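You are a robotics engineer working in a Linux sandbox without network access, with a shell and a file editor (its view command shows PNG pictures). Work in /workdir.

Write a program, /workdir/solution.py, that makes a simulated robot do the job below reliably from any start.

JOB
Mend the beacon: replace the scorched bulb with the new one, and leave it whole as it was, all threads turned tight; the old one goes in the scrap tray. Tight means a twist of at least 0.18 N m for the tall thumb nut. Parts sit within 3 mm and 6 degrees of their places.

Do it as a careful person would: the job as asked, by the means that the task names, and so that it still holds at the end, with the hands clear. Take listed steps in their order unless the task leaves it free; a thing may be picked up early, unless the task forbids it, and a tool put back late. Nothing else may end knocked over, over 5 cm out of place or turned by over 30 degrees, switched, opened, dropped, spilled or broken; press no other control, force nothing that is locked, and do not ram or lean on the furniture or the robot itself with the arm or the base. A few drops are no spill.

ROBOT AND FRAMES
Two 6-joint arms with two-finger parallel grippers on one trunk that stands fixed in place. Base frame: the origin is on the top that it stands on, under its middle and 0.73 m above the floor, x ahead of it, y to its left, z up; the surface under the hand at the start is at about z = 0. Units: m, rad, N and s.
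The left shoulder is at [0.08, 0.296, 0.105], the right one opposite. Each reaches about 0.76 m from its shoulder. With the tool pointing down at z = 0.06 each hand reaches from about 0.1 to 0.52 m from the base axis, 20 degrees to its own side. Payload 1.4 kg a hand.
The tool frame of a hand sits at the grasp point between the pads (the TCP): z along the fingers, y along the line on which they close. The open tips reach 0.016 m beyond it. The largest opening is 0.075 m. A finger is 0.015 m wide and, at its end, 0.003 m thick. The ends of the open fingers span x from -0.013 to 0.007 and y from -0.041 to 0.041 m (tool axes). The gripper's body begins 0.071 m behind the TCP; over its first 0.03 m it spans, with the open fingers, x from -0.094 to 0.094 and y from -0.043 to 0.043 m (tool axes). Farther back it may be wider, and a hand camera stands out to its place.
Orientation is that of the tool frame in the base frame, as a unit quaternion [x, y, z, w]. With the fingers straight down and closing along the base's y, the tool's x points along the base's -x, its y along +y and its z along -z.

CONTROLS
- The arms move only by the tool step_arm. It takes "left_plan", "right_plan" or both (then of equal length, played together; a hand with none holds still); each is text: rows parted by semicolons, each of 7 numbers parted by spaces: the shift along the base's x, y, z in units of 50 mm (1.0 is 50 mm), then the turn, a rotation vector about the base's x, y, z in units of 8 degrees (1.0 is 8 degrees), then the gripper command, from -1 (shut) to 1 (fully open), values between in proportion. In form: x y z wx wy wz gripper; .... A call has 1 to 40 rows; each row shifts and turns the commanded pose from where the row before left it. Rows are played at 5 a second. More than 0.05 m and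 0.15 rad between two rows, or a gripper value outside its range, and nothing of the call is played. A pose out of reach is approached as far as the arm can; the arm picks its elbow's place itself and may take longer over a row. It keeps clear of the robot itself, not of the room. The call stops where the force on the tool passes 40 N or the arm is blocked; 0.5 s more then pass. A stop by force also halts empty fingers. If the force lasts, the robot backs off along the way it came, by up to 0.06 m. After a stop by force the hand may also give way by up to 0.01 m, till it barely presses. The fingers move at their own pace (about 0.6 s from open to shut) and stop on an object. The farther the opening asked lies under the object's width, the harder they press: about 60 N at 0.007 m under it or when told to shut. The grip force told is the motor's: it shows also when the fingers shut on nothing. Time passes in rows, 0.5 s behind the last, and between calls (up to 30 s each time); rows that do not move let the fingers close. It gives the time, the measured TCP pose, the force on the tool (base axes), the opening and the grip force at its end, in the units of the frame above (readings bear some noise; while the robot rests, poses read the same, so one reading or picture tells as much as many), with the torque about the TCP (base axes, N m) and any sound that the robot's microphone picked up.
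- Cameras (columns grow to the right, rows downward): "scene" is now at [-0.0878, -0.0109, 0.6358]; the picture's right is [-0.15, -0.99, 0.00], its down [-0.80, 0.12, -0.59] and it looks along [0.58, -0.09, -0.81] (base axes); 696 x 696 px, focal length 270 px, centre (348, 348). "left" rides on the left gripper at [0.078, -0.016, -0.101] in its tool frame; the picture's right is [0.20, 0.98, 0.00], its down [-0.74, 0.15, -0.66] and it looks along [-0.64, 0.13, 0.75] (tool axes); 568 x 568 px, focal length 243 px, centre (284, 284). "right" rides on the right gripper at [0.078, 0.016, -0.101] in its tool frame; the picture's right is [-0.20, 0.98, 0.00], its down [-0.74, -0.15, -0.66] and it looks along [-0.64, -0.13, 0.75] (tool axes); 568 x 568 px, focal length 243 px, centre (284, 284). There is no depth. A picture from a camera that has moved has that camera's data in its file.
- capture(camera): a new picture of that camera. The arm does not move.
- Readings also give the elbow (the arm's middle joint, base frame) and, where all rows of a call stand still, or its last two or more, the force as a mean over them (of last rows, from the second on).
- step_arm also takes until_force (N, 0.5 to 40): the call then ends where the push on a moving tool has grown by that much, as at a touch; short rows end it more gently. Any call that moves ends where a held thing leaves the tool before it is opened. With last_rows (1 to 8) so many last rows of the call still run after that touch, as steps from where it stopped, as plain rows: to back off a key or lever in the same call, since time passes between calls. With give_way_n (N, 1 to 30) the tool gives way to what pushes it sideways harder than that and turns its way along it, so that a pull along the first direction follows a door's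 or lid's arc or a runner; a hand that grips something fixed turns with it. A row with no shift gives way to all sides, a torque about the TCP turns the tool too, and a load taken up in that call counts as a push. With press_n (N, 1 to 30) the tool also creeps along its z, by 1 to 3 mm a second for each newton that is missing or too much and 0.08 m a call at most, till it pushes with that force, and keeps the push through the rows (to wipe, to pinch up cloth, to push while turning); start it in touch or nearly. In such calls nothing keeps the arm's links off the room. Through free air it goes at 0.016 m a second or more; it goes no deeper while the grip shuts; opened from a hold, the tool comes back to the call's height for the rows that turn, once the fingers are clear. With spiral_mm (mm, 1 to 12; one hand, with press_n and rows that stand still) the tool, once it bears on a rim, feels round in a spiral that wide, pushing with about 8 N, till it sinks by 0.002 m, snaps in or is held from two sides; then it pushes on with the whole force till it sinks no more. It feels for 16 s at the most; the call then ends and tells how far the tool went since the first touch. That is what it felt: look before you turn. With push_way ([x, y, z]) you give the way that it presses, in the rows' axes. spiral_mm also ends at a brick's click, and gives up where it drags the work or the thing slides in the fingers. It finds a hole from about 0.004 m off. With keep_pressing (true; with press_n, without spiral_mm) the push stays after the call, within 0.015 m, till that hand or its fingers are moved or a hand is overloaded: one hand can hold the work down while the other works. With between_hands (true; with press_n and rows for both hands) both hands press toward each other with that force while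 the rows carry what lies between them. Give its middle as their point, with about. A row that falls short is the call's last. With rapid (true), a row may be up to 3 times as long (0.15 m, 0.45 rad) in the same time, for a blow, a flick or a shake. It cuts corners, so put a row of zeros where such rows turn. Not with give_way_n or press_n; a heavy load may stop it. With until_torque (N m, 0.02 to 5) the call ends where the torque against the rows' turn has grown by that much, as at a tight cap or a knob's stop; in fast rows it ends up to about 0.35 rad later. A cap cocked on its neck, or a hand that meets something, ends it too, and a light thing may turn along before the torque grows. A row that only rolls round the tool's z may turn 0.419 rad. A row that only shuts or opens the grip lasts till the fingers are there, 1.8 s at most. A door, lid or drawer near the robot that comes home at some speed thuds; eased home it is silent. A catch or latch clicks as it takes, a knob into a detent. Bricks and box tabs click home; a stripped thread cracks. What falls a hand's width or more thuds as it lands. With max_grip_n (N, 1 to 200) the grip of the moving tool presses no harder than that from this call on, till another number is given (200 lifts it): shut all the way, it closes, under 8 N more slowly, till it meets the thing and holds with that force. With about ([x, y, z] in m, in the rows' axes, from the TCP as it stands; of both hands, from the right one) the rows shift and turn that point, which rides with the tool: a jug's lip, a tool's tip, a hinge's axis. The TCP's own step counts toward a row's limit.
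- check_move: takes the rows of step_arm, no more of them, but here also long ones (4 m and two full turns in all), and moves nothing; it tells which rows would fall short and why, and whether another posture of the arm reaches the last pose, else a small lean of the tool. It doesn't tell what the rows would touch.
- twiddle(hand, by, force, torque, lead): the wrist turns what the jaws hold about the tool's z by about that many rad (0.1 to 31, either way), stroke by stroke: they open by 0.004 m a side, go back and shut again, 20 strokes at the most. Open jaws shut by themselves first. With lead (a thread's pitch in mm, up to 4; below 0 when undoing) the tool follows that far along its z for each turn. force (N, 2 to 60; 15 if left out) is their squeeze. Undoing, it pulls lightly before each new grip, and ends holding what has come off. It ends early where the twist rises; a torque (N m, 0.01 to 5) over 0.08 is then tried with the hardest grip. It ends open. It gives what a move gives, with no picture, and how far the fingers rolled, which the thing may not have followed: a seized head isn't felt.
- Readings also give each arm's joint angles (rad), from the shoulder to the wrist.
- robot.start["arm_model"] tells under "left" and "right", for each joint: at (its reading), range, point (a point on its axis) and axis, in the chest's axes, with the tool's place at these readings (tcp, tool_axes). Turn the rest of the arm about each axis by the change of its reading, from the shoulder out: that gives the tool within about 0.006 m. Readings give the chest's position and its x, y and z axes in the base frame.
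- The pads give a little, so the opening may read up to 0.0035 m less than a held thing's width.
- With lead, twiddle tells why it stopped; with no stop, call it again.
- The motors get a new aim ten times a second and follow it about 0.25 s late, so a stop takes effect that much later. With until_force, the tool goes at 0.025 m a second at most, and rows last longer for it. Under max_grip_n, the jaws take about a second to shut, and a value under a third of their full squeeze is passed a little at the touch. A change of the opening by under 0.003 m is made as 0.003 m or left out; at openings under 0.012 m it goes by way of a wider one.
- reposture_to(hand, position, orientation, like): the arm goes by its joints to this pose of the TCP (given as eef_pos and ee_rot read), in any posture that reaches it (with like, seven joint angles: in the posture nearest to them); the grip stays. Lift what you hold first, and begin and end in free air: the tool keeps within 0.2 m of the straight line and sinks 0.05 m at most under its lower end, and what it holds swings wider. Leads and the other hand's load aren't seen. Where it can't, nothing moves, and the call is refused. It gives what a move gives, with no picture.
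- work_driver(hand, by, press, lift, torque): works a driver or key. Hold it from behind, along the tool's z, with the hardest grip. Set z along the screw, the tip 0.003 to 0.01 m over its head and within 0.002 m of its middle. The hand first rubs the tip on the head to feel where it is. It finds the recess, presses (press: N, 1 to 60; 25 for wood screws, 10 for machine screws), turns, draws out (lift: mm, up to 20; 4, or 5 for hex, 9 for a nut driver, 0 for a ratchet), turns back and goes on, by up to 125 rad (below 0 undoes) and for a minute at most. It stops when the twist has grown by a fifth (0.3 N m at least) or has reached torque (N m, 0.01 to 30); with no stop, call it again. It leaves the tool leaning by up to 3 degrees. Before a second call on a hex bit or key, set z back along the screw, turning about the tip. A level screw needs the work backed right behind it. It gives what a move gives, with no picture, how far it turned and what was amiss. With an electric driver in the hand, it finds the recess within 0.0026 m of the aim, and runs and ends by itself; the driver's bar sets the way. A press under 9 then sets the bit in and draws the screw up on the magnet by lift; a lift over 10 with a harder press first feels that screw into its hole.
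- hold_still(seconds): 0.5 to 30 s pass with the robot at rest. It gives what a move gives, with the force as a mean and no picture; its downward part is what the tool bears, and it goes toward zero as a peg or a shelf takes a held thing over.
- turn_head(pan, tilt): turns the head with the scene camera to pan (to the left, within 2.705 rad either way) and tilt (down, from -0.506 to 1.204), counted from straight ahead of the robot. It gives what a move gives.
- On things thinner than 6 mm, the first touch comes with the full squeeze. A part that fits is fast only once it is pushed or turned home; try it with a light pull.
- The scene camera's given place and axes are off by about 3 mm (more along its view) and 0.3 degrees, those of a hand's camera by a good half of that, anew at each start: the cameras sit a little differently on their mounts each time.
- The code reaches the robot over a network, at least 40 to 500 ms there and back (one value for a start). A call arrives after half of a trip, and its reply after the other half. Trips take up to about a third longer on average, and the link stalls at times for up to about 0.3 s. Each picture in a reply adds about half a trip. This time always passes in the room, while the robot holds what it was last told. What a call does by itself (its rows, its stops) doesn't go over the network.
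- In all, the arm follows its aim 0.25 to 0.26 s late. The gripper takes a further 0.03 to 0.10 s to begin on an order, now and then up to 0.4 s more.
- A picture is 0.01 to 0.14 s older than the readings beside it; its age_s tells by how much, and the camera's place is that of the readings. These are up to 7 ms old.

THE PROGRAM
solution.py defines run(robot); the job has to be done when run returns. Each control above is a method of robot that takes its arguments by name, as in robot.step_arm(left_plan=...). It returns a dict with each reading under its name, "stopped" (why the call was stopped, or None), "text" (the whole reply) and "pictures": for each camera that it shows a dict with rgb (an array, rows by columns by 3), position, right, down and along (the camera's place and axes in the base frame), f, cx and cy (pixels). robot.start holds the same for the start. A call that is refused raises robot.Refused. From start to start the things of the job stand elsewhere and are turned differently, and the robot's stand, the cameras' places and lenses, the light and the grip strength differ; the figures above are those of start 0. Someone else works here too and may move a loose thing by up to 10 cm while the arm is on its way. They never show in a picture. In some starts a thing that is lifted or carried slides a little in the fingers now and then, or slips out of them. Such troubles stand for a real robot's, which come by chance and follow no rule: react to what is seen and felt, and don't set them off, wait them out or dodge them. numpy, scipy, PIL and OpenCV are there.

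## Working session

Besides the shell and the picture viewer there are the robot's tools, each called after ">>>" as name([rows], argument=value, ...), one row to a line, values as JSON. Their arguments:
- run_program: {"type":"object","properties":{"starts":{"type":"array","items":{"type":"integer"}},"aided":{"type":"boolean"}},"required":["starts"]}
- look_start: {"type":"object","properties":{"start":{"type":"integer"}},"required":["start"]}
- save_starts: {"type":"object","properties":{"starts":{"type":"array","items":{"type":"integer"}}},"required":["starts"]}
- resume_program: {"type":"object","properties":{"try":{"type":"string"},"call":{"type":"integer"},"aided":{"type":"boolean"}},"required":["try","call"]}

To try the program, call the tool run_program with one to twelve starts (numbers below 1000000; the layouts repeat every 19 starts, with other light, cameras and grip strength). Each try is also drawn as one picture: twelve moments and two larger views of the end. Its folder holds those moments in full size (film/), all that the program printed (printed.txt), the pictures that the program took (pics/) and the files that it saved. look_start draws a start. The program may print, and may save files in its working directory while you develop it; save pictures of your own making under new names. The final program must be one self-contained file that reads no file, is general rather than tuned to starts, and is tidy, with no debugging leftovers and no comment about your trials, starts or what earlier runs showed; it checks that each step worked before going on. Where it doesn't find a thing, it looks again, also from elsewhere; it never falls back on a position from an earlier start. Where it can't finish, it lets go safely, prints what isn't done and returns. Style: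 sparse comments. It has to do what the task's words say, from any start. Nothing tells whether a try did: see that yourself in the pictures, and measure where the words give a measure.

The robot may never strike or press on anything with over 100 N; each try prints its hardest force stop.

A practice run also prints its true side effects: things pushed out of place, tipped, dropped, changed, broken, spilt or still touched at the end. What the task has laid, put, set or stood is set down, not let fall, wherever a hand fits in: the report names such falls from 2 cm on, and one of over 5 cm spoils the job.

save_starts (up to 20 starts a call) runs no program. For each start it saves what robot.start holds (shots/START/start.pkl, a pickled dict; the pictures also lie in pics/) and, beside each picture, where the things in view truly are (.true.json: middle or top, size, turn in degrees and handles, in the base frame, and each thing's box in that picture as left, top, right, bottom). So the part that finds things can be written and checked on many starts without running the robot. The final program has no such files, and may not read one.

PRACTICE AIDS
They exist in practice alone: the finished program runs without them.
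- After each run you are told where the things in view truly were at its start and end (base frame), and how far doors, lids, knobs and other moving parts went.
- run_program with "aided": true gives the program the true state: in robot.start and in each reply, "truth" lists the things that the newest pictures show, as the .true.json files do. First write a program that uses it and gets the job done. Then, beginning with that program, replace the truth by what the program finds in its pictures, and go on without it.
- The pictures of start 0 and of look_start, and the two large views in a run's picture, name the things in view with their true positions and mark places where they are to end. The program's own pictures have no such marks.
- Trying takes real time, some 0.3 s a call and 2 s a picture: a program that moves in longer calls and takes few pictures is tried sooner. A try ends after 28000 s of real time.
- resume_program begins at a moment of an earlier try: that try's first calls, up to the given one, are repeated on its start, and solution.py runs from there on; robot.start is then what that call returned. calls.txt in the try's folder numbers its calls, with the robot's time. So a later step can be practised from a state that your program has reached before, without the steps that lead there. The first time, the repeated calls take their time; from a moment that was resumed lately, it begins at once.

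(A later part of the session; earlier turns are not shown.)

```bash
cd /workdir && sed -n 1,330p src/i_job.py
```

```text
# ---------------------------------------------------------------- the job

PECKS = [(0, 0)] + [(r * np.cos(a), r * np.sin(a)) for r, start in ((0.0013, 0), (0.0024, 0.6))
                    for a in start + np.arange(5) * 0.8 * np.pi]
ROUND_ABOUT = (0, -0.1), (0.16, 0), (-0.16, 0), (0, 0.1), (0.1, -0.2), (-0.1, -0.2)
TURN = 2 * np.pi
TIGHT = 0.44  # N m as read: the 0.18 asked for, with room for the friction and noise in the reading


class Job:
    def __init__(self, robot):
        self.rig = Rig(robot)
        self.room = Room(self.rig)
        self.eyes, self.plan, self.cal = Eyes(self.room), Planner(self.room), self.rig.cal
        *self.nuts, self.guard, self.lens, self.diffuser, self.old, self.new = self.room.parts
        self.new.place = 'lost'
        self.active, self.calibrated, self.misses = None, set(), []

    # ---- moving about

    def held(self):
        return next((p for p in self.room.parts if p.place == 'hand'), None)

    @contextlib.contextmanager
    def venture(self, hand, *poses):
        """Tool poses at which something goes wrong are shunned from then on."""
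        try:
            yield
        except Setback:
            self.room.shunned += [(hand, T) for T in poses]
            raise

    def drive(self, hand, goal, clear):
        """Move an arm to joint readings by a clear way."""
        rig, part = self.rig, self.held()
        if rig.chain[hand].margin(goal) < 0:
            raise Setback('the %s hand cannot reach that far' % hand)
        dots = hand_dots(hand, rig.width(hand), [b.at(inv(part.grip)) for b in part.bulk] if part else ())
        for _ in range(2):
            rows = rig.rows(hand, self.room.route(hand, rig.q(hand), goal, dots, self.room.lumps(hand), clear))
            rig.play(hand, rows + rows[-1:])
            miss = gap(rig.reading(hand), rig.chain[hand].forward(goal)[0])
            if norm(miss[:3]) < 0.009 and norm(miss[3:]) < 0.04:
                return
            rig.anchor(hand)
        if norm(miss[:3]) > 0.02 or norm(miss[3:]) > 0.09:
            raise Setback('the %s hand fell short' % hand)

    def travel(self, hand, T=None, clear=0.022):
        """Go to a tool pose, or home, while the other arm waits at home."""
        rig = self.rig
        if self.active not in (None, hand):
            self.travel(self.active)
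        self.active, rig.lead[hand] = hand, np.zeros(6)
        if T is None or norm(gap(rig.tool(hand), T) * (1, 1, 1, 0.1, 0.1, 0.1)) > 0.06:
            rig.nudge[hand] = np.zeros(6)
        if T is None:
            self.drive(hand, self.room.home[hand], clear)
            self.active = None
        else:
            with self.venture(hand, T):
                self.drive(hand, self.cal.joints(hand, shifted(T, -rig.nudge[hand])), clear)

    def stow(self):
        if self.active:
            self.travel(self.active)

    def permit(self, hand, *poses):
        """Make sure that the robot will go to these tool poses."""
        with self.venture(hand, *poses):
            if not self.rig.allowed(hand, [self.rig.joints(hand, T) for T in poses]):
                raise Setback('the %s arm would come too near the robot' % hand)

    def back_off(self):
        """After a setback: keep hold of what is still held, else open, and rise."""
        rig, hand, part = self.rig, self.active, self.held()
        if hand is None:
            return
        if part and not self.holds(part):
            part.place, part.pose = 'lost', rig.tool(hand) @ inv(part.grip)
        if not self.held():
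            rig.relax(hand)
            rig.jaws(hand, min(FULL, max(rig.opening[hand], rig.width(hand) + 0.01)))
        T = rig.tool(hand)
        high = [dz for dz in (0.065, 0.05, 0.035, 0.02, 0.01) if T[2, 3] + dz < 0.15
                and rig.chain[hand].margin(self.cal.joints(hand, raised(T, dz))) > 0.02]
        if high:
            rig.glide(hand, raised(T, high[0]), 0.008)
        rig.anchor(hand)

    def persist(self, step, what, setbacks):
        """Repeat a step until it says that it is done, bearing with so many setbacks."""
        mishaps = Setback, self.rig.robot.Refused, np.linalg.LinAlgError
        for _ in range(3 * setbacks):
            try:
                if step():
                    return
            except mishaps as setback:
                print('%s: %s' % (what, setback))
                try:
                    self.back_off()
                except mishaps:
                    self.rig.anchor(self.active)
                setbacks -= 1
                if not setbacks:
                    break
        raise Trouble('could not ' + what)

    # ---- looking

    def survey(self):
        rig, eyes, room = self.rig, self.eyes, self.room
        for hand in HANDS:
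            rig.anchor(hand)
            rig.play(hand, rig.rows(hand, [room.home[hand]]))
        wanted = [eyes.find_beacon, eyes.find_tray, eyes.find_leaflet]
        for pan, tilt in [(None, None), (0, 1.0), (0.5, 1.0), (-0.5, 1.0), (0, 0.7)]:
            if pan is not None:
                rig.call('turn_head', pan=pan, tilt=tilt)
            view = rig.look('scene')
            while wanted and wanted[0](view):
                wanted.pop(0)
            if not wanted:
                room.fence()
                return
        raise Trouble('could not find the beacon, the tray and the leaflet')

    def calibrate(self, hand):
        """Learn an arm's errors from some looks at the beacon."""
        rig, good = self.rig, 0
        centre = carry(self.cal.beacon(), 0.04 * UP)
        if hand in self.calibrated:
            return
        rig.jaws(hand, FULL)
        for away, turn, tilt in [(0.17, 0, 0.5), (0.13, -0.9, 0.15), (0.12, 0.9, 0.15), (0.11, 0, 0.7),
                                 (0.14, 0.5, 0.3), (0.14, -0.5, 0.3), (0.2, 0, 0.7)]:
            clear = 0.02 if good > 1 else 0.032
            cost, T = self.plan.vantage(hand, centre, away, turn, tilt, clear)
            if np.isinf(cost):
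                continue
            self.travel(hand, T, clear + 0.005)
            good += self.eyes.look(hand, learn_mount=good < 2).placed
            if good > 3:
                self.calibrated.add(hand)
                return
        raise Setback('the %s camera does not make out the beacon' % hand)

    def peer(self, point, turn=0.0, away=0.085, busy=None):
        """A close picture of a point, from the hand that is best placed."""
        options = {h: self.plan.vantage(h, point, away, turn, 0.15) for h in HANDS}
        hand = min(HANDS, key=lambda h: options[h][0] - 0.5 * (h == self.active) - 0.3 * (h in self.calibrated))
        if np.isinf(options[hand][0]):
            return None
        self.calibrate(hand)
        self.travel(hand, options[hand][1])
        if self.rig.opening[hand] < FULL:
            self.rig.jaws(hand, FULL)
        return self.eyes.look(hand, busy)

    def confirm(self, part, T, side):
        """Look closely at where a lost part seems to be, from two sides."""
        eyes, p = self.eyes, part.centre(T)
        for turn, span in ((0.5, 0.022), (-0.6, 0.008)):
            view = self.peer(p, turn + side / 2)
            if view is None:
                return False
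            fit = eyes.recognise(part, view, [T] + list(part.rests(p[:2], floor=eyes.floor(p))), span)
            if fit.all_round < 0.32 or fit.merit < 14:
                return False
            T, p = fit.T, part.centre(fit.T)
        part.found_at(T)
        eyes.classify(part)
        return True

    def clues(self, part, side):
        """Poses that a lost part may have: on what it may have fallen onto, as the head sees, then as the hands see."""
        eyes, B = self.eyes, self.cal.beacon()
        last = carry(B, (0, -0.08, 0)) if part.pose is None else part.centre() * (1, 1, 0)
        tops = [] if part.untouched or part.left_alone else [carry(B, TOP * UP), carry(self.room.tray, TRAY_FLOOR * UP)]
        places = [carry(B, (x, y, 0)) for x, y in ROUND_ABOUT]

        def looks(points):
            for point in points:
                view = self.peer(point, side, 0.12 if point[2] else 0.17)
                if view is not None:
                    yield from eyes.on_furniture(part, view, point) if point[2] else eyes.sightings(part, view)

        yield from looks([p for p in tops if abs(p[2] - eyes.floor(last)) < 0.001])
        self.stow()
        yield from eyes.sightings(part, eyes.look('scene'))
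        yield from looks([last] + sorted(places + tops, key=lambda p: norm(p - last)))

    def search(self, part):
        """Find a lost part, each round from another side; at first, places where taking it fails are passed over."""
        for side in 0.0, 0.9, -0.9, 0.4:
            tried = [p for p in self.misses if sum(norm(p - q) < 0.015 for q in self.misses) > 2]
            for T in self.clues(part, side):
                if all(norm(part.centre(T) - p) > 0.015 for p in tried):
                    if self.confirm(part, T, side):
                        return
                    tried.append(part.centre(T))
            part.left_alone, self.misses = False, []
        raise Trouble('the %s is not to be seen' % part.name)

    def miss(self, part, why):
        """The setback for a part that was not where or how it seemed to be."""
        if part.place != 'seat':
            part.place = 'lost'
            self.misses.append(part.centre())
        return Setback(why)

    # ---- taking and putting down

    def approach(self, hand, part, grip, opening, rise):
        """Bring the open fingers round a part."""
        rig = self.rig
        self.calibrate(hand)
        for _ in range(3):
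            self.travel(hand, raised(part.pose @ grip, rise))
            rig.jaws(hand, opening)
            view, before = self.eyes.look(hand, part), part.pose
            if part.place == 'seat':
                if part.threaded and not part.untouched:
                    self.check_seat(part, view, self.height(part))
                break
            # The fingers hide most of a lying guard, which the search has only just measured.
            if not self.eyes.refind(part, view) and (part is not self.guard or part.upright()):
                raise self.miss(part, 'the %s is no longer there' % part.name)
            self.eyes.classify(part)
            cost = self.plan.reach_cost(hand, part, (part.pose @ grip)[None], opening, rise)[0]
            if lean(inv(before) @ part.pose) > 0.2 or np.isinf(cost):
                raise Setback('the %s has moved' % part.name)
            if norm(part.centre() - part.centre(before)) < 0.008:
                break
        T, part.left_alone = part.pose @ grip, False
        self.permit(hand, T)
        with self.venture(hand, T):
            rig.creep(hand, raised(T, rise))
            if not part.upright():
                rig.creep(hand, T @ DRAWN_BACK, pace=0.005)
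            if rig.creep(hand, T, pace=0.005) > 0.005:
                raise Setback('the fingers met something at the %s' % part.name)

    def grasp(self, hand, part, grip):
        rig = self.rig
        width = rig.jaws(hand, 0.0, part.force)
        widest = part.pinched(grip)[1] if part.upright() else max(part.pinched(grip)[1], 2 * part.radius)
        if not part.pinched(grip)[1] - 0.005 < width < widest + 0.003:
            self.room.shunned.append((hand, part.pose @ grip))
            raise self.miss(part, 'the grip on the %s reads %.4f m' % (part.name, width))
        part.hold(hand, inv(part.pose) @ rig.tool(hand))
        part.taken_from = heading(grip[:3, 2] - grip[:3, 0])

    def lift(self, hand, part):
        rig, T = self.rig, self.rig.tool(hand)
        was, part.place, part.untouched = part.place, 'hand', False
        top = raised(T, self.plan.rise(part, was in ('seat', 'perch')))
        if was not in ('seat', 'perch'):
            return rig.glide(hand, top, 0.01)
        rig.creep(hand, top, pace=0.004)
        for pull in (8, 16):
            if rig.tool(hand)[2, 3] < top[2, 3] - 0.008:
                rig.creep(hand, top, -pull)
        if rig.tool(hand)[2, 3] < top[2, 3] - 0.008:
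            part.place = 'seat'
            raise Setback('the %s does not come off' % part.name)

    def take(self, part, goals):
        """Pick a part up for the first of the goals that can be reached; returns that goal."""
        for goal in goals:
            choice = self.plan.taking(part, goal)
            if choice:
                hand, grip = choice
                self.approach(hand, part, grip, self.plan.opening(part, grip),
                              self.plan.rise(part, part.place in ('seat', 'perch')))
                self.grasp(hand, part, grip)
                self.lift(hand, part)
                return goal
        if part.place == 'table' and not self.room.shunned:
            self.shove(part)
        self.room.shunned.clear()
        raise self.miss(part, 'no hand can take the %s as it lies' % part.name)

    def shove(self, part):
        """Push a part out of a corner, or off its awkward side, with the shut fingers."""
        rig, choice = self.rig, self.plan.shoving(part)
        if choice:
            hand, first, last = choice
            self.calibrate(hand)
            rig.jaws(hand, 0.0)
            self.travel(hand, raised(first, RISE))
            self.eyes.look(hand, part)
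            self.permit(hand, first, last)
            part.place, part.left_alone = 'lost', False
            rig.creep(hand, first, pace=0.005)
            rig.glide(hand, last, 0.004)

    def holds(self, part):
        return self.rig.width(part.hand) > 0.35 * part.width

    def feel(self, part, by_sight=True):
        """Check by width and by sight how a part sits in the hand; returns whether it has slid."""
        if not self.holds(part):
            raise Setback('the %s has slipped out' % part.name)
        view = self.eyes.look(part.hand)
        return by_sight and self.eyes.in_hand(part, view)

    def tray_stays(self, hand):
        """Look for the tray under the hand, else from the head; returns whether it is where it was."""
        before = self.room.tray
        if not self.eyes.refind_tray(self.eyes.latest):
            self.travel(hand)
            self.active = hand
            self.eyes.find_tray(self.eyes.look('scene'))
            return False
        return norm(gap(before, self.room.tray)[:3]) < 0.012

    def bear(self, part, goal):
        """Carry a part to above its goal, minding that it may slide; returns the goal pose."""
        for _ in range(4):
            cost, G = self.plan.placing(part.hand, part, part.grip, goal)
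            if np.isinf(cost):
                self.room.shunned += [(part.hand, self.room.seat(part) @ part.grip)] if goal == 'seat' else []
                break
            self.travel(part.hand, raised(G @ part.grip, self.plan.rise(part, goal == 'seat')))
            if not self.feel(part) and (goal != 'tray' or self.tray_stays(part.hand)):
                self.permit(part.hand, G @ part.grip)
                return G
        raise Setback('no good way to put down the %s' % part.name)
```

```bash
cd /workdir && sed -n 330,600p src/i_job.py; cat src/z_run.py
```

```text
    def release(self, part, place, T, rise):
        rig, hand = self.rig, part.hand
        if not self.holds(part):
            raise Setback('the %s has slipped out' % part.name)
        rig.relax(hand)
        part.place, part.pose = place, T
        rig.jaws(hand, self.plan.opening(part, part.grip))
        rig.glide(hand, raised(rig.tool(hand), rise), 0.01)
        return self.eyes.look(hand, part)

    def set_down(self, part, goal):
        rig, hand = self.rig, part.hand
        G = self.bear(part, goal)
        floor = TRAY_FLOOR if goal == 'tray' else 0.0
        G = part.laid(pose(R=G[:3, :3]), part.centre(G)[:2], floor)
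        T = raised(G @ part.grip, self.plan.overhang(G @ part.grip, floor - 0.003))
        rig.glide(hand, raised(T, 0.012), 0.012)
        if rig.creep(hand, T, 2.5) > 0.008:
            raise Setback('something is under the %s' % part.name)
        view = self.release(part, 'table', part.settled(rig.tool(hand) @ inv(part.grip), floor), RISE)
        if not self.eyes.refind(part, view):
            part.place = 'lost'
            raise Setback('the %s did not stay where it was put' % part.name)
        self.eyes.classify(part)
        part.left_alone = True

    def fit_on(self, part):
        """Lower a part onto its seat, trying round about while it meets the rim."""
        rig, hand = self.rig, part.hand
        G = inv(self.cal.beacon()) @ self.bear(part, 'seat')
        stop = THREAD if part.threaded else 0.0

        def tool(height, aside=(0, 0)):
            return shifted(self.cal.beacon() @ G, (*aside, height)) @ part.grip

        def line_up(height, within):
            for _ in range(3):
                rig.settle(hand, tool(height), within, 2)
                # This low, the beacon's edges show through the diffuser and mislead the eye.
                self.feel(part, by_sight=part is not self.diffuser)
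                if norm(gap(rig.tool(hand), tool(height))[:2]) < 1.3 * within:
                    break

        def goes_in(aside):
            if part.mouth - stop > 0.007:
                rig.creep(hand, tool(part.mouth - 0.006, aside), 2, 0.002)
                if rig.tool(hand)[2, 3] > tool(part.mouth - 0.003)[2, 3]:
                    return False
            rig.creep(hand, tool(stop, aside), 2.5, 0.002)
            return rig.tool(hand)[2, 3] < tool(stop + 0.0024)[2, 3]

        def goes_over(aside):
            rig.settle(hand, tool(part.clear + 0.005, aside), 0.001, 2)
            return rig.creep(hand, tool(part.clear - 0.016, aside), pace=0.005) < 0.005

        if part.clear > part.mouth + 0.005:
            if not any(goes_over(aside) for aside in PECKS[:1] + PECKS[6:]):
                raise Setback('the %s does not go over what it covers' % part.name)
            rig.creep(hand, tool(part.mouth + 0.004), pace=0.005)
        for k, aside in enumerate(PECKS):
            if k % 3 == 0:
                line_up(part.mouth + 0.004, 0.0008 if part.threaded else 0.0005)
            if goes_in(aside):
                break
            rig.creep(hand, tool(part.mouth + 0.004, PECKS[(k + 1) % len(PECKS)]))
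        else:
            rig.creep(hand, tool(part.clear + 0.012), pace=0.005)
            raise Setback('the %s does not go onto its seat' % part.name)
        if part is self.new:
            self.push_home(part)
        if part.threaded:
            self.start_thread(part)
        view = self.release(part, 'seat', raised(self.cal.beacon() @ G, stop), min(RISE, self.plan.rise(part, True)))
        self.check_seat(part, view, stop)

    def check_seat(self, part, view, height=0.0):
        """Make sure by sight that a part is on its seat, in doubt from more sides; returns how far it is off."""
        def amiss(off):
            return not part.threaded and (lean(off) > 0.05 or abs(heading(off[:, 0])) > 0.06
                                          or max(norm(off[:2, 3]), off[2, 3]) > 0.003)

        good, bad = [], []
        for turn in (None,) if part.threaded else (None, 0.6, -0.6, 1.2):
            view = view if turn is None else self.peer(part.centre(), turn, 0.1, part)
            off = None if view is None else self.eyes.seated(part, view, height)
            if off is not None:
                (bad if amiss(off) else good).append(off)
            if len(good) > len(bad) or len(bad) > 1:
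                break
        if len(good) > len(bad):
            return good[-1]
        part.place, part.pose = ('perch', part.pose @ bad[-1]) if bad else ('lost', part.pose)
        raise Setback('the %s does not sit right' % part.name)

    def push_home(self, bulb):
        rig, hand = self.rig, bulb.hand
        q, rig.heard = rig.q(hand), ''
        for force in (10, 14, 17, 20, 23, 26, 29, 32):
            rows = rig.rows(hand, [rig.pushing(hand, q, force)], 0.004)
            if rig.play(hand, rows + rows[-1:], may_stop=True) or 'snap' in rig.heard:
                break
        rig.play(hand, rig.rows(hand, [q], 0.005))
        if 'snap' not in rig.heard:
            raise Setback('the bulb did not snap in')

    def bring(self, part, goal):
        """Get a part to stand on the 'table', or into the 'tray', or onto its 'seat'."""
        def step():
            if part.place == 'lost':
                self.search(part)
            if part.place == goal and (goal != 'table' or part.upright() and part.left_alone):
                return True
            if part.place == 'hand':
                can_stand = np.isfinite(self.plan.placing(part.hand, part, part.grip, 'stand')[0])
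                return self.set_down(part, 'stand' if can_stand else 'rest')
            if part.threaded and part.place == 'seat':
                self.unscrew(part)
                return self.set_down(part, 'stand')
            if goal == 'tray':
                goals = ['tray', 'between', 'lie']
            elif part.upright():
                goals = ['seat', 'between'] if goal == 'seat' else ['stand']
            else:
                goals = ['stand', 'lie']
            reached = self.take(part, goals)
            return self.fit_on(part) if reached == 'seat' else self.set_down(part, reached)

        self.misses = []
        self.persist(step, 'bring the %s to the %s' % (part.name, goal), 16)

    # ---- the nuts

    def round_nut(self, nut, tilt, yaws):
        return raised(pose(self.room.seat(nut)[:3, 3]) @ nut.held_at(yaws, tilt), self.height(nut))

    def height(self, nut):
        return nut.pose[2, 3] - nut.seat[2, 3]

    def wind(self, nut, angle):
        nut.pose = raised(self.room.seat(nut), np.clip(self.height(nut) + angle / TURN * PITCH, 0, THREAD))
        nut.untouched = False

    def reach_nut(self, nut, undo):
        choice = self.plan.sweep(nut)
        if not choice:
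            raise Setback('no hand has room to turn the nut')
        hand, tilt, low, high = choice
        start, end = (low, high) if undo else (high, low)
        self.approach(hand, nut, inv(nut.pose) @ self.round_nut(nut, tilt, start), nut.width + 0.012, 0.03)
        self.permit(hand, *self.round_nut(nut, tilt, np.linspace(start, end, 6)))
        return hand, tilt, start, end

    def arc(self, hand, nut, tilt, a, b, opening, start=None, swing=0.28):
        yaws = np.linspace(a, b, 2 + int(abs(b - a) / swing / 0.95))[1:]
        qs = self.rig.joints(hand, self.round_nut(nut, tilt, yaws))
        rows = self.rig.rows(hand, qs, swing=swing, start=start, opening=opening)
        return rows + rows[-1:]

    def strokes(self, nut, sweep, angle, bite):
        """Turn a nut by about that angle in whole strokes; begins open at the sweep's start, ends shut at its end."""
        rig, (hand, tilt, start, end) = self.rig, sweep
        wide, shut, rows = nut.width + 0.012, nut.width - bite, [(rig.aim[hand], nut.width + 0.012)]
        for k in range(max(1, int(round(angle / abs(end - start))))):
            if k:
                rows += [(rows[-1][0], wide)] + self.arc(hand, nut, tilt, end, start, wide, rows[-1][0])
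            self.wind(nut, end - start)
            rows += [(rows[-1][0], shut)] + self.arc(hand, nut, tilt, start, end, shut, rows[-1][0])
        rig.play(hand, rows[1:], rapid=True, max_grip_n=200)
        if abs(rig.width(hand) - nut.width) > 0.004:
            raise Setback('the fingers lost the nut')

    def return_stroke(self, nut, sweep):
        rig, (hand, tilt, start, end) = self.rig, sweep
        wide = nut.width + 0.012
        rig.play(hand, [(rig.aim[hand], wide)] + self.arc(hand, nut, tilt, end, start, wide), rapid=True)

    def unscrew(self, nut):
        """Undo a nut until a light pull brings it off; ends with it in the hand."""
        rig, sweep = self.rig, self.reach_nut(nut, True)
        hand = sweep[0]
        for angle in [(THREAD - self.height(nut)) / PITCH * TURN + 1.5] + [2.5] * 12:
            self.strokes(nut, sweep, angle, 0.005)
            aim, T = rig.aim[hand], rig.tool(hand)
            rig.glide(hand, raised(T, 0.01), 0.004)
            if rig.tool(hand)[2, 3] > T[2, 3] + 0.004:
                nut.pose = raised(self.room.seat(nut), THREAD)
                nut.hold(hand, inv(nut.pose) @ T)
                nut.place = 'hand'
                rig.jaws(hand, 0.0, nut.force)
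                return rig.glide(hand, raised(T, 0.026), 0.008)
            rig.play(hand, [(aim, rig.opening[hand])] * 2)
            self.return_stroke(nut, sweep)
        raise Setback('the nut does not come off')

    def start_thread(self, nut):
        rig, hand = self.rig, nut.hand
        axis = pose(self.room.seat(nut)[:3, 3])
        qs = rig.joints(hand, axis @ about('z', np.linspace(0, -0.8, 8)[1:]) @ inv(axis) @ rig.tool(hand))
        rig.play(hand, rig.rows(hand, [rig.pushing(hand, q, 2) for q in qs]))

    def tighten(self, nut):
        """Run a nut down with a light grip, then turn it firmly until the twist is there."""
        rig, sweep = self.rig, self.reach_nut(nut, False)
        hand, tilt, start, end = sweep
        free = self.height(nut) / PITCH * TURN - 2 * (start - end)
        if free > 0:
            self.strokes(nut, sweep, free, 0.003)
            self.return_stroke(nut, sweep)
        for _ in range(int(4 * TURN / (start - end))):
            rig.jaws(hand, nut.width - 0.007)
            yaw = start
            while yaw > end + 0.05 and abs(rig.twist(hand)) < TIGHT:
                to = end if abs(rig.twist(hand)) < 0.17 and yaw == start else max(end, yaw - 0.1)
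                if rig.play(hand, self.arc(hand, nut, tilt, yaw, to, rig.opening[hand], swing=0.13), True,
                            **({'until_torque': 0.2} if yaw - to > 0.13 else {})):
                    to = min(start - 0.01, start + wrap(heading(np.cross(rig.tool(hand)[:3, 1], UP)) - start))
                self.wind(nut, to - yaw)
                yaw = to
            nut.twist = abs(rig.twist(hand))
            rig.relax(hand)
            if nut.twist >= TIGHT:
                break
            self.return_stroke(nut, (hand, tilt, start, yaw))
        rig.jaws(hand, nut.width + 0.012)
        rig.glide(hand, raised(rig.tool(hand), 0.03), 0.01)
        return self.check_seat(nut, self.eyes.look(hand, nut))[2, 3] < 0.003 and nut.twist >= TIGHT

    def fasten(self, nut):
        def step():
            self.bring(nut, 'seat')
            if self.tighten(nut):
                nut.pose = self.room.seat(nut)
                return True
            print('the nut is not down tight; taking it off to start again')
            self.bring(nut, 'table')

        self.persist(step, 'tighten the nut', 4)

    # ---- the whole

    def steps(self):
        covers = [self.guard, self.lens, self.diffuser]
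        yield 'find the things', self.survey
        yield 'stand the new bulb up', lambda: self.bring(self.new, 'table')
        for part in self.nuts + covers:
            yield 'take off the ' + part.name, lambda part=part: self.bring(part, 'table')
        yield 'put the scorched bulb in the tray', lambda: self.bring(self.old, 'tray')
        for part in [self.new] + covers[::-1]:
            yield 'fit the ' + part.name, lambda part=part: self.bring(part, 'seat')
        for nut in self.nuts[::-1]:
            yield 'fit and tighten a thumb nut', lambda nut=nut: self.fasten(nut)
        yield 'withdraw the hands', lambda: self.persist(lambda: not self.stow(), 'withdraw the hands', 3)

    def give_up(self):
        def step():
            if self.held():
                self.set_down(self.held(), 'rest')
            self.stow()
            return True

        try:
            self.persist(step, 'let go', 3)
        except Trouble as trouble:
            print(trouble)


def run(robot):
    job = Job(robot)
    steps = list(job.steps())
    for i, (name, step) in enumerate(steps):
        try:
            step()
        except Exception as trouble:
            print('Stopped: %s. Not done: %s.' % (trouble, ', '.join(name for name, _ in steps[i:])))
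            job.give_up()
            return
    print('The beacon is mended.')
```

```bash
cd /workdir && cp final_034.py solution.py && cp -r src src_035 && cat hook.py x_gdrop.py ed.py devlib.py t_plan2.py
```

```text
# ======== development hook
import pickle, sys, os, time, traceback
sys.path.insert(0, '/workdir')
from dbg import drawfit, tile
np.set_printoptions(precision=1, suppress=True, linewidth=190)
U = np.array([1e3, 1e3, 1e3, 57.3, 57.3, 57.3])
class Counting:
    def __init__(s, robot, n=0): s.r, s.n, s.start, s.Refused, s.t = robot, n, robot.start, robot.Refused, 0
    def __getattr__(s, k):
        def f(**a):
            s.n += 1
            r = getattr(s.r, k)(**a); s.t = r.get('t', s.t)
            for l in r['text'].split('\n'):
                if l.startswith(('heard', 'stopped')) or (k == 'check_move' and 'fall short' in l): log('   !', l[:260])
            return r
        return f
G_ = {}
def log(*a):
    r = G_['robot']; line = '[%d %.0f] ' % (r.n, r.t) + ' '.join(str(x) for x in a)
    open('trace.txt', 'a').write(line + '\n')
_print = print
def print(*a): log('PRINT', *a); _print('[%d]' % G_['robot'].n, *a)
def tr(part):
    job = G_['job']; name = {'thumb nut': 'tall thumb nut', 'guard': 'wire guard', 'lens': 'red lens', 'diffuser': 'clear diffuser'}.get(part.name, part.name)
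    c = [t for t in job.rig.now.get('truth') or [] if t['name'] == name]
    if not c or part.pose is None: return ''
    t = min(c, key=lambda t: norm(t['centre'] - part.centre()))
    return 'err %s tilt %.0f/%s' % ((part.centre() - t['centre']) * 1e3, np.degrees(lean(part.pose)), t['tilt'])
def fs(f): return '(%d %.2f %.0f)' % (f.count, f.share, f.merit)
def snap(tag, fits):
    n = G_['robot'].n; os.makedirs('fits', exist_ok=True)
    try: cv2.imwrite('fits/%04d_%s.jpg' % (n, tag.replace(' ', '')), np.ascontiguousarray(drawfit(fits, k=4, pad=25)[..., ::-1]))
    except Exception as e: log('snap failed', e)
def wrapm(cls, name, after=None, before=None):
    old = getattr(cls, name)
    def new(self, *a, **k):
        if before: before(self, *a, **k)
        r = old(self, *a, **k)
        if after: after(self, r, *a, **k)
        return r
    setattr(cls, name, new)
def desc(T): return "(%.3f,%.3f,%.3f h%.0f t%.0f)" % (*T[:3, 3], np.degrees(heading(np.cross(T[:3, 1], UP))), np.degrees(np.arcsin(-T[2, 0])))
def eyed(tag):
    def f(e, r, part, view, *a, **k):
        near, wide, fit = e.last
        log('  ', tag, part.name, fs(near), fs(wide), 'WIDE' if fit is not near else '', 'off', fit.off * U, (log6(r) * U if isinstance(r, np.ndarray) else r), tr(part)); snap(tag + '_' + part.name, fit)
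    return f
for n_ in ('refind', 'in_hand', 'seated'): wrapm(Eyes, n_, eyed(n_))
wrapm(Eyes, 'sightings', lambda e, r, p, v: log('   sightings', v.name, [np.round(p.centre(T), 3).tolist() for T in r[:3]]))
def seen(c, f, v, *a, **k):
    log('   beacon', v.name, f.ok, fs(f), f.off * U)
    if not f.ok and f.count > 20: snap('beacon', f)
wrapm(Calibration, 'see_beacon', seen)
wrapm(Job, 'confirm', lambda j, r, p, T, s: log('confirm', p.name, r, p.place, tr(p)))
wrapm(Job, 'travel', before=lambda j, h, T=None, *a: log('travel', h, desc(T) if T is not None else 'home'))
wrapm(Rig, 'creep', lambda g, r, h, T, *a, **k: log('   creep', a, gap(T, g.tool(h)) * U, g.now[h + '_contact_force']))
wrapm(Rig, 'settle', lambda g, r, h, T, *a, **k: log('   settle', gap(T, g.tool(h)) * U))
wrapm(Rig, 'jaws', lambda g, r, h, *a: log('   jaws', np.round(a, 4).tolist(), r, g.now[h + '_gripper_force']))
wrapm(Rig, 'anchor', before=lambda g, h: log('   anchor', h, gap(g.chain[h].forward(g.aim[h])[0], g.reading(h)) * U))
wrapm(Job, 'strokes', lambda j, r, n, s, a, b: log('strokes', s[0], np.degrees(s[2:]), round(a, 1), 'twist', j.rig.twist(s[0]), 'w', j.rig.width(s[0]), j.rig.now[s[0] + '_gripper_force']))
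wrapm(Rig, 'relax', before=lambda g, h: log('   relax twist', g.twist(h)))
def thaw(png, d):
    v = View(dict(rgb=cv2.imdecode(png, 1), f=d['f'], cx=0, cy=0, position=np.zeros(3), right=(1, 0, 0), down=(0, 1, 0), along=(0, 0, 1)), d['name'])
    d['blind'] = cv2.imdecode(d['blind'], 0); v.__dict__.update(d); return v
def store(path, job, what):
    rig = job.rig; keep = rig.robot, rig.now, job.eyes.__dict__.copy()
    rig.robot, rig.now = None, {k: v for k, v in rig.now.items() if k != 'pictures'}
    job.eyes.last = job.eyes.latest = None
    class P(pickle.Pickler):
        def reducer_override(s, o):
            if (isinstance(o, type) or o is thaw) and globals().get(o.__name__) is o: return getattr, (NS, o.__name__)
            if isinstance(o, View):
                d = {k: v for k, v in o.__dict__.items() if k not in ('rgb', 'F', '_slopes', 'specks')}; d['blind'] = cv2.imencode('.png', o.blind)[1]
                return thaw, (cv2.imencode('.png', np.ascontiguousarray(o.rgb))[1], d)
            return NotImplemented
        def persistent_id(s, o): return 'ns' if o is NS else None
    with open(path, 'wb') as f: P(f).dump((job, what))
    rig.robot, rig.now = keep[:2]; job.eyes.__dict__.update(keep[2])
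def save(job, i): store('state_%d.pkl' % G_['robot'].n, job, i)
def case(tag):
    def f(e, *a, **k):
        if G_.get('offline'): return
        os.makedirs('cases', exist_ok=True); store('cases/%04d_%s.pkl' % (G_['robot'].n, tag), G_['job'], a)
    return f
for n_ in ('refind', 'in_hand', 'seated', 'sightings', 'refind_tray'): wrapm(Eyes, n_, before=case(n_))
wrapm(Calibration, 'see_beacon', before=case('beacon'))
wrapm(Job, 'confirm', before=case('confirm'))
class NS_:
    def __getattr__(s, k): return globals()[k]
NS = NS_()
def load(path):
    class Un(pickle.Unpickler):
        def persistent_load(s, k): return NS
    job, what = Un(open(path, 'rb')).load(); c = job.cal
    if len(c.x) == 41:
        at = [19] * 6 + [35] * 6; c.x = np.insert(c.x, at, 0); c.P = np.insert(np.insert(c.P, at, 0, 0), at, 0, 1)
    return job, what
def run(robot):
    G_['robot'] = rb = Counting(robot)
    if RESUME:
        job, first = load('/workdir/runs/%s/state_%d.pkl' % RESUME); job.rig.robot = rb; rb.n = RESUME[1]
        fresh = make_parts()
        for p, f in zip(job.room.parts, fresh):
            for k, v in f.__dict__.items():
                if k not in ('place', 'pose', 'untouched', 'left_alone', 'hand', 'grip', 'taken', 'taken_from', 'twist') or k not in p.__dict__: setattr(p, k, v)
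    else: job, first = Job(rb), 0
    G_['job'] = job
    if 'setup' in globals(): setup(job)
    steps = list(job.steps())
    for i, (name, step) in list(enumerate(steps))[first:LAST]:
        if i: save(job, i)
        _print('[%d %.0f] == %d %s' % (rb.n, rb.t, i, name)); log('==', i, name)
        try: step()
        except (Trouble, Setback, robot.Refused) as trouble:
            print('Stopped:', trouble); job.give_up(); return
        except Exception:
            _print(traceback.format_exc()); return
    if LAST: save(job, LAST)
    _print('[%d %.0f] done' % (rb.n, rb.t))

def setup(job):
    rng = np.random.default_rng(int(abs(job.rig.now['left_eef_pos'][1] * 1e4 + job.rig.now['right_eef_pos'][0] * 1e7)))
    st = dict(left=None, armed=False)
    lift, play = Job.lift, Rig.play
    def new_lift(self, hand, part):
        st['left'] = None
        if st['armed'] and part is job.guard:
            st['left'] = int(rng.integers(7, 22) if part.place not in ('seat', 'perch') else rng.integers(18, 34)); st['armed'] = False
        return lift(self, hand, part)
    def new_play(self, hand, rows, *a, **k):
        if st['left'] is not None and job.held():
            if st['left'] < len(rows):
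                if st['left']: play(self, hand, rows[:st['left']])
                st['left'] = None
                at = desc(self.tool(hand))
                w = self.opening[hand]
                play(self, hand, [(self.aim[hand], min(FULL, self.width(hand) + 0.004))] * 3)
                play(self, hand, [(self.aim[hand], w)] * 3)
                self.call('capture', camera='scene')
                print('INJECT drop', at, [(np.round(t['centre'], 3).tolist(), t['tilt']) for t in self.now.get('truth') or [] if t['name'] == 'wire guard'])
                raise Setback('injected')
            st['left'] -= len(rows)
        return play(self, hand, rows, *a, **k)
    Job.lift, Rig.play = new_lift, new_play
    def steps(self):
        def armed(goal):
            st['armed'] = True
            self.bring(self.guard, goal)
        yield 'find', self.survey
        yield 'bulb', lambda: self.bring(self.new, 'table')
        for n in self.nuts: yield 'nut', lambda n=n: self.bring(n, 'table')
        for k in range(2):
            yield 'guard off', lambda: armed('table')
            yield 'guard on', lambda: armed('seat')
    Job.steps = steps
def sub(f,a,b):
    f='/workdir/'+(f if f.endswith('.py') else __import__('glob').glob('src/%s_*.py'%f)[0])
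    s=open(f).read(); assert s.count(a)==1,(f,a[:80],s.count(a)); open(f,'w').write(s.replace(a,b))
def between(f,a,b,new):
    f='/workdir/'+(f if f.endswith('.py') else __import__('glob').glob('src/%s_*.py'%f)[0])
    s=open(f).read(); assert s.count(a)==1,(f,a[:80],s.count(a)); i=s.index(a); j=s.index(b,i+len(a)) if b else len(s); open(f,'w').write(s[:i]+new+s[j:])
import glob,pickle,time,sys,os,json
exec(__import__('re').sub(r'(?m)^(        fit = wide if .*)$',r'\1; self.last = near, wide, fit',''.join(open(f).read() for f in sorted(glob.glob('/workdir/src/[a-y]_*.py')))))
from dbg import *
np.set_printoptions(precision=2,suppress=True,linewidth=190)
U=np.array([1e3,1e3,1e3,57.3,57.3,57.3])
def shot(n):
    st=pickle.load(open(f'/workdir/shots/{n}/start.pkl','rb'));T={}
    for t in json.load(open(f'/workdir/shots/{n}/pics/000_scene.true.json'))['things']: T.setdefault(t['name'],[]).append(t)
    return st,T
_h=open('/workdir/hook.py').read()
exec(_h[_h.index('def thaw'):_h.index('def store')]);exec(_h[_h.index('class NS_'):_h.index('def run(')])
def case(path):
    job,a=load(path)
    for p,f in zip(job.room.parts,make_parts()):
        for k,v in f.__dict__.items():
            if k not in ('place','pose','untouched','left_alone','hand','grip','taken','taken_from','twist') or k not in p.__dict__: setattr(p,k,v)
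    for x in a if isinstance(a,tuple) else ():
        for s in x if isinstance(x,list) else ():
            if getattr(s,'kind',None)=='light': s.kind='pale'
    return job,a
def fs(f): return '(%d %.2f %.0f)'%(f.count,f.share,f.merit)
from t_plan import *
for n in map(int,sys.argv[1:]):
    rig,room,pl=world(n);out=[];P=room.parts
    if do(room,pl,P[-1],['stand','lie'],out)=='lie':do(room,pl,P[-1],['stand'],out)
    for p in P[:2]:
        p.pose=raised(p.pose,.006);do(room,pl,p,['stand'],out)
    for p in P[2:5]:do(room,pl,p,['stand'],out)
    if do(room,pl,P[5],['tray','between'],out)=='between':do(room,pl,P[5],['tray'],out)
    for p in [P[6],P[4],P[3],P[2]]:
        if do(room,pl,p,['seat','between'],out)=='between':do(room,pl,p,['seat'],out)
    print(n,*[o for o in out if 'FAIL' in o or 'guard' in o],'yaw %.0f'%np.degrees(heading((inv(room.seat(P[2]))@P[2].pose)[:,0])),sep=' | ',flush=True)
```

```bash
cd /workdir && grep -n -A8 '^def facing\|^def hunt\|^def doubt\|^def spread\|^def lean\|^def heading\|^def gap' src/a_geom.py src/c_vision.py | cut -d- -f3- | head -90; sed -n '/^class Fit/,/^def /p' src/c_vision.py; sed -n '/^class Lump/,/^[a-zA-Z#]/p' src/a_geom.py; ls runs | tail -22; ls runs/034_start1017
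```

```text
src/a_geom.py:59:def gap(A, B):
    """Shift and turn, in the world's axes, that lead from pose A to pose B."""
    turn = rotvec(B[..., :3, :3] @ A[..., :3, :3].swapaxes(-1, -2))
    return np.concatenate([B[..., :3, 3] - A[..., :3, 3], turn], -1)


def shifted(T, d):
    d = np.asarray(d, float)
    return pose(T[..., :3, 3] + d[..., :3], spin(d[..., 3:]) @ T[..., :3, :3] if d.shape[-1] > 3 else T[..., :3, :3])

src/a_geom.py:87:def heading(v):
    return np.arctan2(v[..., 1], v[..., 0])


def wrap(a, period=2 * np.pi):
    return (a + period / 2) % period - period / 2


src/a_geom.py:95:def lean(T):
    return np.arccos(np.clip(T[..., 2, 2], -1, 1))


src/a_geom.py:99:def facing(yaw, tilt=0.0):
    """Tool axes: fingers down, leaning by tilt toward the heading yaw, in which the camera looks."""
    return about('z', yaw) @ about('y', -np.asarray(tilt)) @ np.diag([-1.0, 1.0, -1.0, 1.0])


def lack(have, wanted):
    return np.maximum(1 - have / wanted, 0)



src/a_geom.py:112:def doubt(T, frame, errors):
    """Covariance of pose T, in its own frame, from errors of shift and turn (columns) in another frame."""
    M = inv(T) @ frame
    R = M[:3, :3]
    A = np.block([[R, np.cross(M[:3, 3], R.T).T], [np.zeros((3, 3)), R]]) @ errors
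    return A @ A.T


# ---------------------------------------------------------------- shapes

src/c_vision.py:202:def hunt(view, shape, guesses, span, others=(), blur=1.0, plane=np.eye(3)[:2]):
    """Slide each guessed pose in a plane, up to span either way: (edge support, pose), the best first."""
    step = max(1.1 * blur * norm(guesses[0][:3, 3] - view.T[:3, 3]) / view.f, span / 40)
    line = np.arange(-int(span / step), int(span / step) + 1) * step
    shifts = np.transpose(grid(line, line)) @ plane
    found = []
    for T in guesses:
        P, n, kind, _ = outline(view, shape, T, others, step=2, hide=False)
        k = slice(0, None, 1 + len(P) // 120)

src/c_vision.py:225:def spread(*sigmas):
    return np.diag(np.square(sigmas))


class Fit:
    """Pose of a shape that lays its outline on the edges in some views, given a prior (mean T0, covariance S)."""

    def __init__(self, views, shape, T0, S, others=(), start=None, reaches=(4, 3, 2, 2)):
        self.T, self.views = T0 if start is None else start, views
        prior = inv(S)
        for reach in reaches:
            self.marks = []
            for v in views:
                P, n, kind, piece = outline(v, shape, self.T, others)
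                uv = v.pixel(carry(self.T, P))
                d, w = nearest_edges(v, uv, n, kind, reach)
                self.marks.append([P, n, uv + d[:, None] * n, w, d, piece])
            for _ in range(5):
                self.info, pull = np.zeros((6, 6)), np.zeros(6)
                for v, m in zip(views, self.marks):
                    P, n, target, w = m[:4]
                    M = inv(v.T) @ self.T
                    Pc = carry(M, P)
                    m[4] = r = ((target - v.flatten(Pc)) * n).sum(1)
                    g = v.f / Pc[:, 2:] * np.c_[n, -(n * Pc[:, :2]).sum(1) / Pc[:, 2]] @ M[:3, :3]
                    J, W = np.c_[g, np.cross(P, g)], 2 * w / (1 + (r / (0.3 * reach)) ** 2) ** 2
                    self.info += J.T @ (J * W[:, None])
                    pull += J.T @ (W * r)
                off = log6(inv(T0) @ self.T)
                self.T = self.T @ exp6(np.linalg.solve(self.info + prior, pull - prior @ off))
        self.off = log6(inv(T0) @ self.T)
        self.good = np.concatenate([(m[3] > 0.2) & (np.abs(m[4]) < 0.9) for m in self.marks])
        self.count = int(self.good.sum())
        self.share = self.count / max(len(self.good), 12)
        n = np.vstack([m[1] for m in self.marks] + [np.zeros((1, 2))])
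        self.all_round = self.share - norm((n - n.mean(0))[:-1][self.good].sum(0)) / max(len(self.good), 12)
        self.merit = sum((m[3] * np.exp(-m[4] ** 2) - 0.2).sum() for m in self.marks)


def scores(view, P, n, kind, blur, cap=0.1):
class Lump:
    """A box with its upright edges rounded by r: the rough bulk of a thing that the arms keep clear of."""

    def __init__(self, r, z0, z1, hx=0.0, hy=0.0, x=0.0, y=0.0):
        self.r, self.half, self.T = r, np.array([hx, hy, (z1 - z0) / 2]), pose((x, y, (z0 + z1) / 2))

    def at(self, T):
        lump = copy.copy(self)
        lump.T = T @ self.T
        return lump

    def distance(self, P):
        def corner(a, b):
            return np.sqrt(np.maximum(a, 0) ** 2 + np.maximum(b, 0) ** 2) + np.minimum(np.maximum(a, b), 0)
        d = np.abs((P - self.T[:3, 3]) @ self.T[:3, :3]) - self.half
        return corner(corner(d[..., 0], d[..., 1]) - self.r, d[..., 2])

    def dots(self):
        a, k = grid((np.arange(8) + 0.5) * np.pi / 4, (-1, 0, 1))
        way = np.c_[np.cos(a), np.sin(a), 0 * a]
        return carry(self.T, (np.sign(way) + np.outer(k, UP)) * self.half + self.r * way)


def lathe(*rings, x=0.0, n=32):
032_start99
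033_start97
034_start1012
034_start1013
034_start1014
034_start1015
034_start1016
034_start1017
034_start1018
034_start1019
034_start1020
034_start1021
034_start1022
034_start1023
035_start108
035_start109
035_start110
035_start111
035_start112
035_start113
035_start114
035_start115
calls.txt
film
film.png
pics
printed.txt
solution.py
```

```bash
cd /workdir && cat t_plan.py; cat runs/034_start1017/printed.txt; ls runs/035_start109/*.pkl; grep -h 'in_hand.*WIDE' runs/0[23]*/trace.txt | awk '{print $4}' | sort | uniq -c; grep 'in_hand guard.*WIDE' runs/0[23][0-4,6-9]*/trace.txt | cut -c1-190 | tail -22
```

```text
from devlib import *
class R:
    def __init__(s,st): s.start=st
def world(n):
    st,T=shot(n);rig=Rig(R(st));room=Room(rig);pl=Planner(room)
    c=T['red lens'][0];rig.cal.x[:3]=*c['centre'][:2],np.radians(c['yaw']);room.fence()
    c=T['scrap tray'][0];room.tray=flat(*c['centre'][:2],np.radians(c['yaw']))
    c=min(T['leaflet'],key=lambda t:abs(t['centre'][1]-rig.cal.x[1]));room.leaflet=flat(*c['centre'][:2],np.radians(c['yaw']))@pose((0,-.091,0))
    for p in room.parts:p.pose=room.seat(p)
    b=room.parts[-1];c=T['new bulb'][0];b.place='table';b.pose=b.laid(about('z',np.radians(c['yaw']))@about('y',np.pi/2),np.array(c['centre'][:2]))
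    return rig,room,pl
def desc(T): return f"({T[0,3]:.2f},{T[1,3]:.2f} h{np.degrees(heading(np.cross(T[:3,1],UP))):.0f} t{np.degrees(np.arcsin(-T[2,0])):.0f})"
def do(room,pl,p,goals,out):
    for g in goals:
        t=time.time();r=pl.taking(p,g)
        if r:
            h,grip=r;c0=pl.reach_cost(h,p,(p.pose@grip)[None],pl.opening(p,grip),pl.rise(p,p.place=='seat'))[0];T0=p.pose@grip;grip=p.squeezed(grip);c,G=pl.placing(h,p,grip,g)
            out.append(f"{p.name[:7]}>{g} {h[0]} {desc(T0)}{c0:.1f}{desc(G@grip)}{c:.1f} {time.time()-t:.0f}s")
            p.taken_from=heading(grip[:3,2]) if p.upright() else 0
            p.pose=G if g=='seat' else p.settled(G);p.place=g if g in('seat','tray') else 'table';return g
    out.append(f'{p.name} FAIL {goals}')
if __name__=='__main__':
  for n in map(int,sys.argv[1:] or range(19)):
    rig,room,pl=world(n);out=[];P=room.parts
    if do(room,pl,P[-1],['stand','lie'],out)=='lie':do(room,pl,P[-1],['stand'],out)
    for p in P[:2]:
        s=pl.sweep(p);out.append(f'sweep {s and (s[0],s[1],np.degrees(s[2:]).round())}')
        p.pose=raised(p.pose,.006);do(room,pl,p,['stand'],out)
    for p in P[2:5]:do(room,pl,p,['stand'],out)
    if do(room,pl,P[5],['tray','between'],out)=='between':do(room,pl,P[5],['tray'],out)
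    for p in [P[6],P[4],P[3],P[2],P[0],P[1]]:
        if do(room,pl,p,['seat','between'],out)=='between':do(room,pl,p,['seat'],out)
    print(n,*(out if len(sys.argv)>1 else [o for o in out if 'FAIL' in o or 'sweep' in o or 'new bul>st' in o or '>lie' in o or 'betw' in o]),sep='\n   ' if len(sys.argv)>1 else ' | ',flush=True)
bring the new bulb to the table: the right arm would come too near the robot
bring the guard to the seat: the left hand was stopped: stopped in row 10 (left hand): the held thing left the tool; the commanded pose is now the measured one
bring the guard to the seat: the right hand fell short
bring the guard to the seat: the fingers met something at the guard
bring the guard to the seat: the guard is no longer there
bring the guard to the seat: the fingers met something at the guard
bring the guard to the seat: the guard has moved
bring the guard to the seat: the guard is no longer there
bring the guard to the seat: the right hand fell short
bring the guard to the seat: the guard is no longer there
bring the guard to the seat: the guard is no longer there
bring the guard to the seat: the guard is no longer there
bring the guard to the seat: the guard is no longer there
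bring the guard to the seat: the guard is no longer there
bring the guard to the seat: the guard is no longer there
bring the guard to the seat: the guard is no longer there
bring the guard to the seat: the guard is no longer there
Stopped: could not bring the guard to the seat. Not done: fit the guard, fit and tighten a thumb nut, fit and tighten a thumb nut, withdraw the hands.
runs/035_start109/state_111.pkl
runs/035_start109/state_140.pkl
runs/035_start109/state_179.pkl
runs/035_start109/state_267.pkl
runs/035_start109/state_341.pkl
runs/035_start109/state_5.pkl
runs/035_start109/state_82.pkl
     10 diffuser
     70 guard
      6 lens
     21 new
      6 scorched
     11 thumb
runs/026_start82/trace.txt:[297 848]    in_hand guard (36 0.17 -12) (170 0.62 95) WIDE off [-0.4 -0.7  1.2 -0.6  1.6  0.1] True err [ 1.4 -2.3 -0.8] tilt 2/4
runs/026_start82/trace.txt:[306 879]    in_hand guard (113 0.41 33) (174 0.65 93) WIDE off [-0.6 -0.1 -0.  -0.2  1.3  0.1] True err [ 0.8 -0.8  2.6] tilt 3/1
runs/026_start83/trace.txt:[341 1055]    in_hand guard (105 0.43 44) (194 0.78 128) WIDE off [ 0.2 -0.6  1.6  0.6 -1.8 -0.4] True err [0.6 1.7 1.1] tilt 2/2
runs/029_start84/trace.txt:[319 946]    in_hand guard (46 0.23 1) (169 0.71 103) WIDE off [ 1.1 -0.1 -1.6 -0.1 -1.4 -0.9] True err [ 1.5 -2.  -0.3] tilt 2/2
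runs/029_start85/trace.txt:[114 390]    in_hand guard (202 0.63 113) (243 0.74 141) WIDE off [ 0.2 -0.5 -0.1 -0.3  0.  -0.2] True err [ 0.4 -0.8 -0. ] tilt 1/1
runs/029_start85/trace.txt:[262 733]    in_hand guard (121 0.40 45) (197 0.65 115) WIDE off [ 0.6 -0.7 -1.7 -0.2  0.  -1.6] True err [-2.1 -3.5 -0.5] tilt 0/0
runs/029_start87/trace.txt:[264 735]    in_hand guard (141 0.44 57) (225 0.70 130) WIDE off [-0.3 -0.1 -0.3 -0.2  0.8 -0.8] True err [-2.3  0.5  0.6] tilt 1/0
runs/029_start87/trace.txt:[276 780]    in_hand guard (163 0.65 85) (183 0.71 108) WIDE off [ 0.3  0.2 -0.   0.  -0.  -0.1] True err [-2.7  1.4  1.1] tilt 0/1
runs/029_start88/trace.txt:[284 779]    in_hand guard (85 0.29 11) (181 0.62 95) WIDE off [-0.5  0.2  1.2 -0.1  0.2  1.3] True err [-0.4 -3.9 -1.1] tilt 0/0
runs/029_start88/trace.txt:[299 837]    in_hand guard (97 0.43 36) (164 0.68 99) WIDE off [ 0.2 -0.5  1.2 -0.  -0.9 -0.3] True err [-1.2 -2.8  0.1] tilt 0/1
runs/029_start89/trace.txt:[130 472]    in_hand guard (158 0.53 81) (229 0.76 123) WIDE off [ 0.6  0.8 -1.3  0.5 -0.5  0. ] True err [ 2.9 -0.5  1.9] tilt 2/2
runs/029_start90/trace.txt:[288 800]    in_hand guard (121 0.40 39) (202 0.66 115) WIDE off [ 0.2 -0.2 -0.5 -0.   0.3 -1. ] True err [-0.2 -0.3 -0.3] tilt 0/0
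runs/029_start91/trace.txt:[299 849]    in_hand guard (134 0.41 48) (216 0.67 110) WIDE off [-0.1  0.7  0.3  0.1  0.1  1.1] True err [-1.1  1.  -0.8] tilt 0/1
runs/029_start94/trace.txt:[293 862]    in_hand guard (46 0.21 -5) (158 0.61 87) WIDE off [ 0.9 -0.   0.3  1.4 -1.3 -1.5] True err [ 4.3 -3.1 -1.3] tilt 13/5
runs/029_start94/trace.txt:[296 876]    in_hand guard (64 0.25 10) (228 0.81 149) WIDE off [-0.1  1.2 -1.   1.4 -0.7 -0.2] True err [1.1 0.8 0.8] tilt 1/1
runs/032_start100/trace.txt:[321 903]    in_hand guard (170 0.51 83) (246 0.74 149) WIDE off [-0.3 -0.1 -1.1 -0.2  0.5 -0.2] True err [0.1 0.7 0. ] tilt 1/0
runs/032_start103/trace.txt:[395 1401]    in_hand guard (185 0.60 100) (234 0.74 141) WIDE off [-0.5  0.3 -0.2  0.1  0.4 -0.1] True err [ 2.9 -0.7 -0.6] tilt 4/3
runs/032_start104/trace.txt:[269 790]    in_hand guard (129 0.40 45) (211 0.66 113) WIDE off [-0.2 -0.3  1.6 -0.3  0.2 -0.6] True err [-0.1 -2.5 -0.5] tilt 0/0
runs/032_start106/trace.txt:[367 1055]    in_hand guard (147 0.44 54) (231 0.69 128) WIDE off [-0.3 -0.  -0.3 -0.1  0.3 -0.2] True err [ 0.8 -0.7 -0. ] tilt 0/0
runs/032_start96/trace.txt:[517 1539]    in_hand guard (236 0.28 21) (500 0.56 209) WIDE off [ 0.1 -0.5 -0.1 -0.4 -0.1  0.4] True err [-1.   0.2  0.7] tilt 91/90
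runs/032_start96/trace.txt:[537 1629]    in_hand guard (37 0.13 -30) (170 0.53 91) WIDE off [ 0.5 -1.5  1.   1.   0.4  0. ] True err [-3.1  2.7 -1.2] tilt 12/12
runs/032_start96/trace.txt:[566 1730]    in_hand guard (107 0.32 24) (205 0.63 91) WIDE off [ 0.6 -0.5  0.6 -1.1 -0.1 -0. ] True err [-1.8  0.1  0.8] tilt 1/0
```

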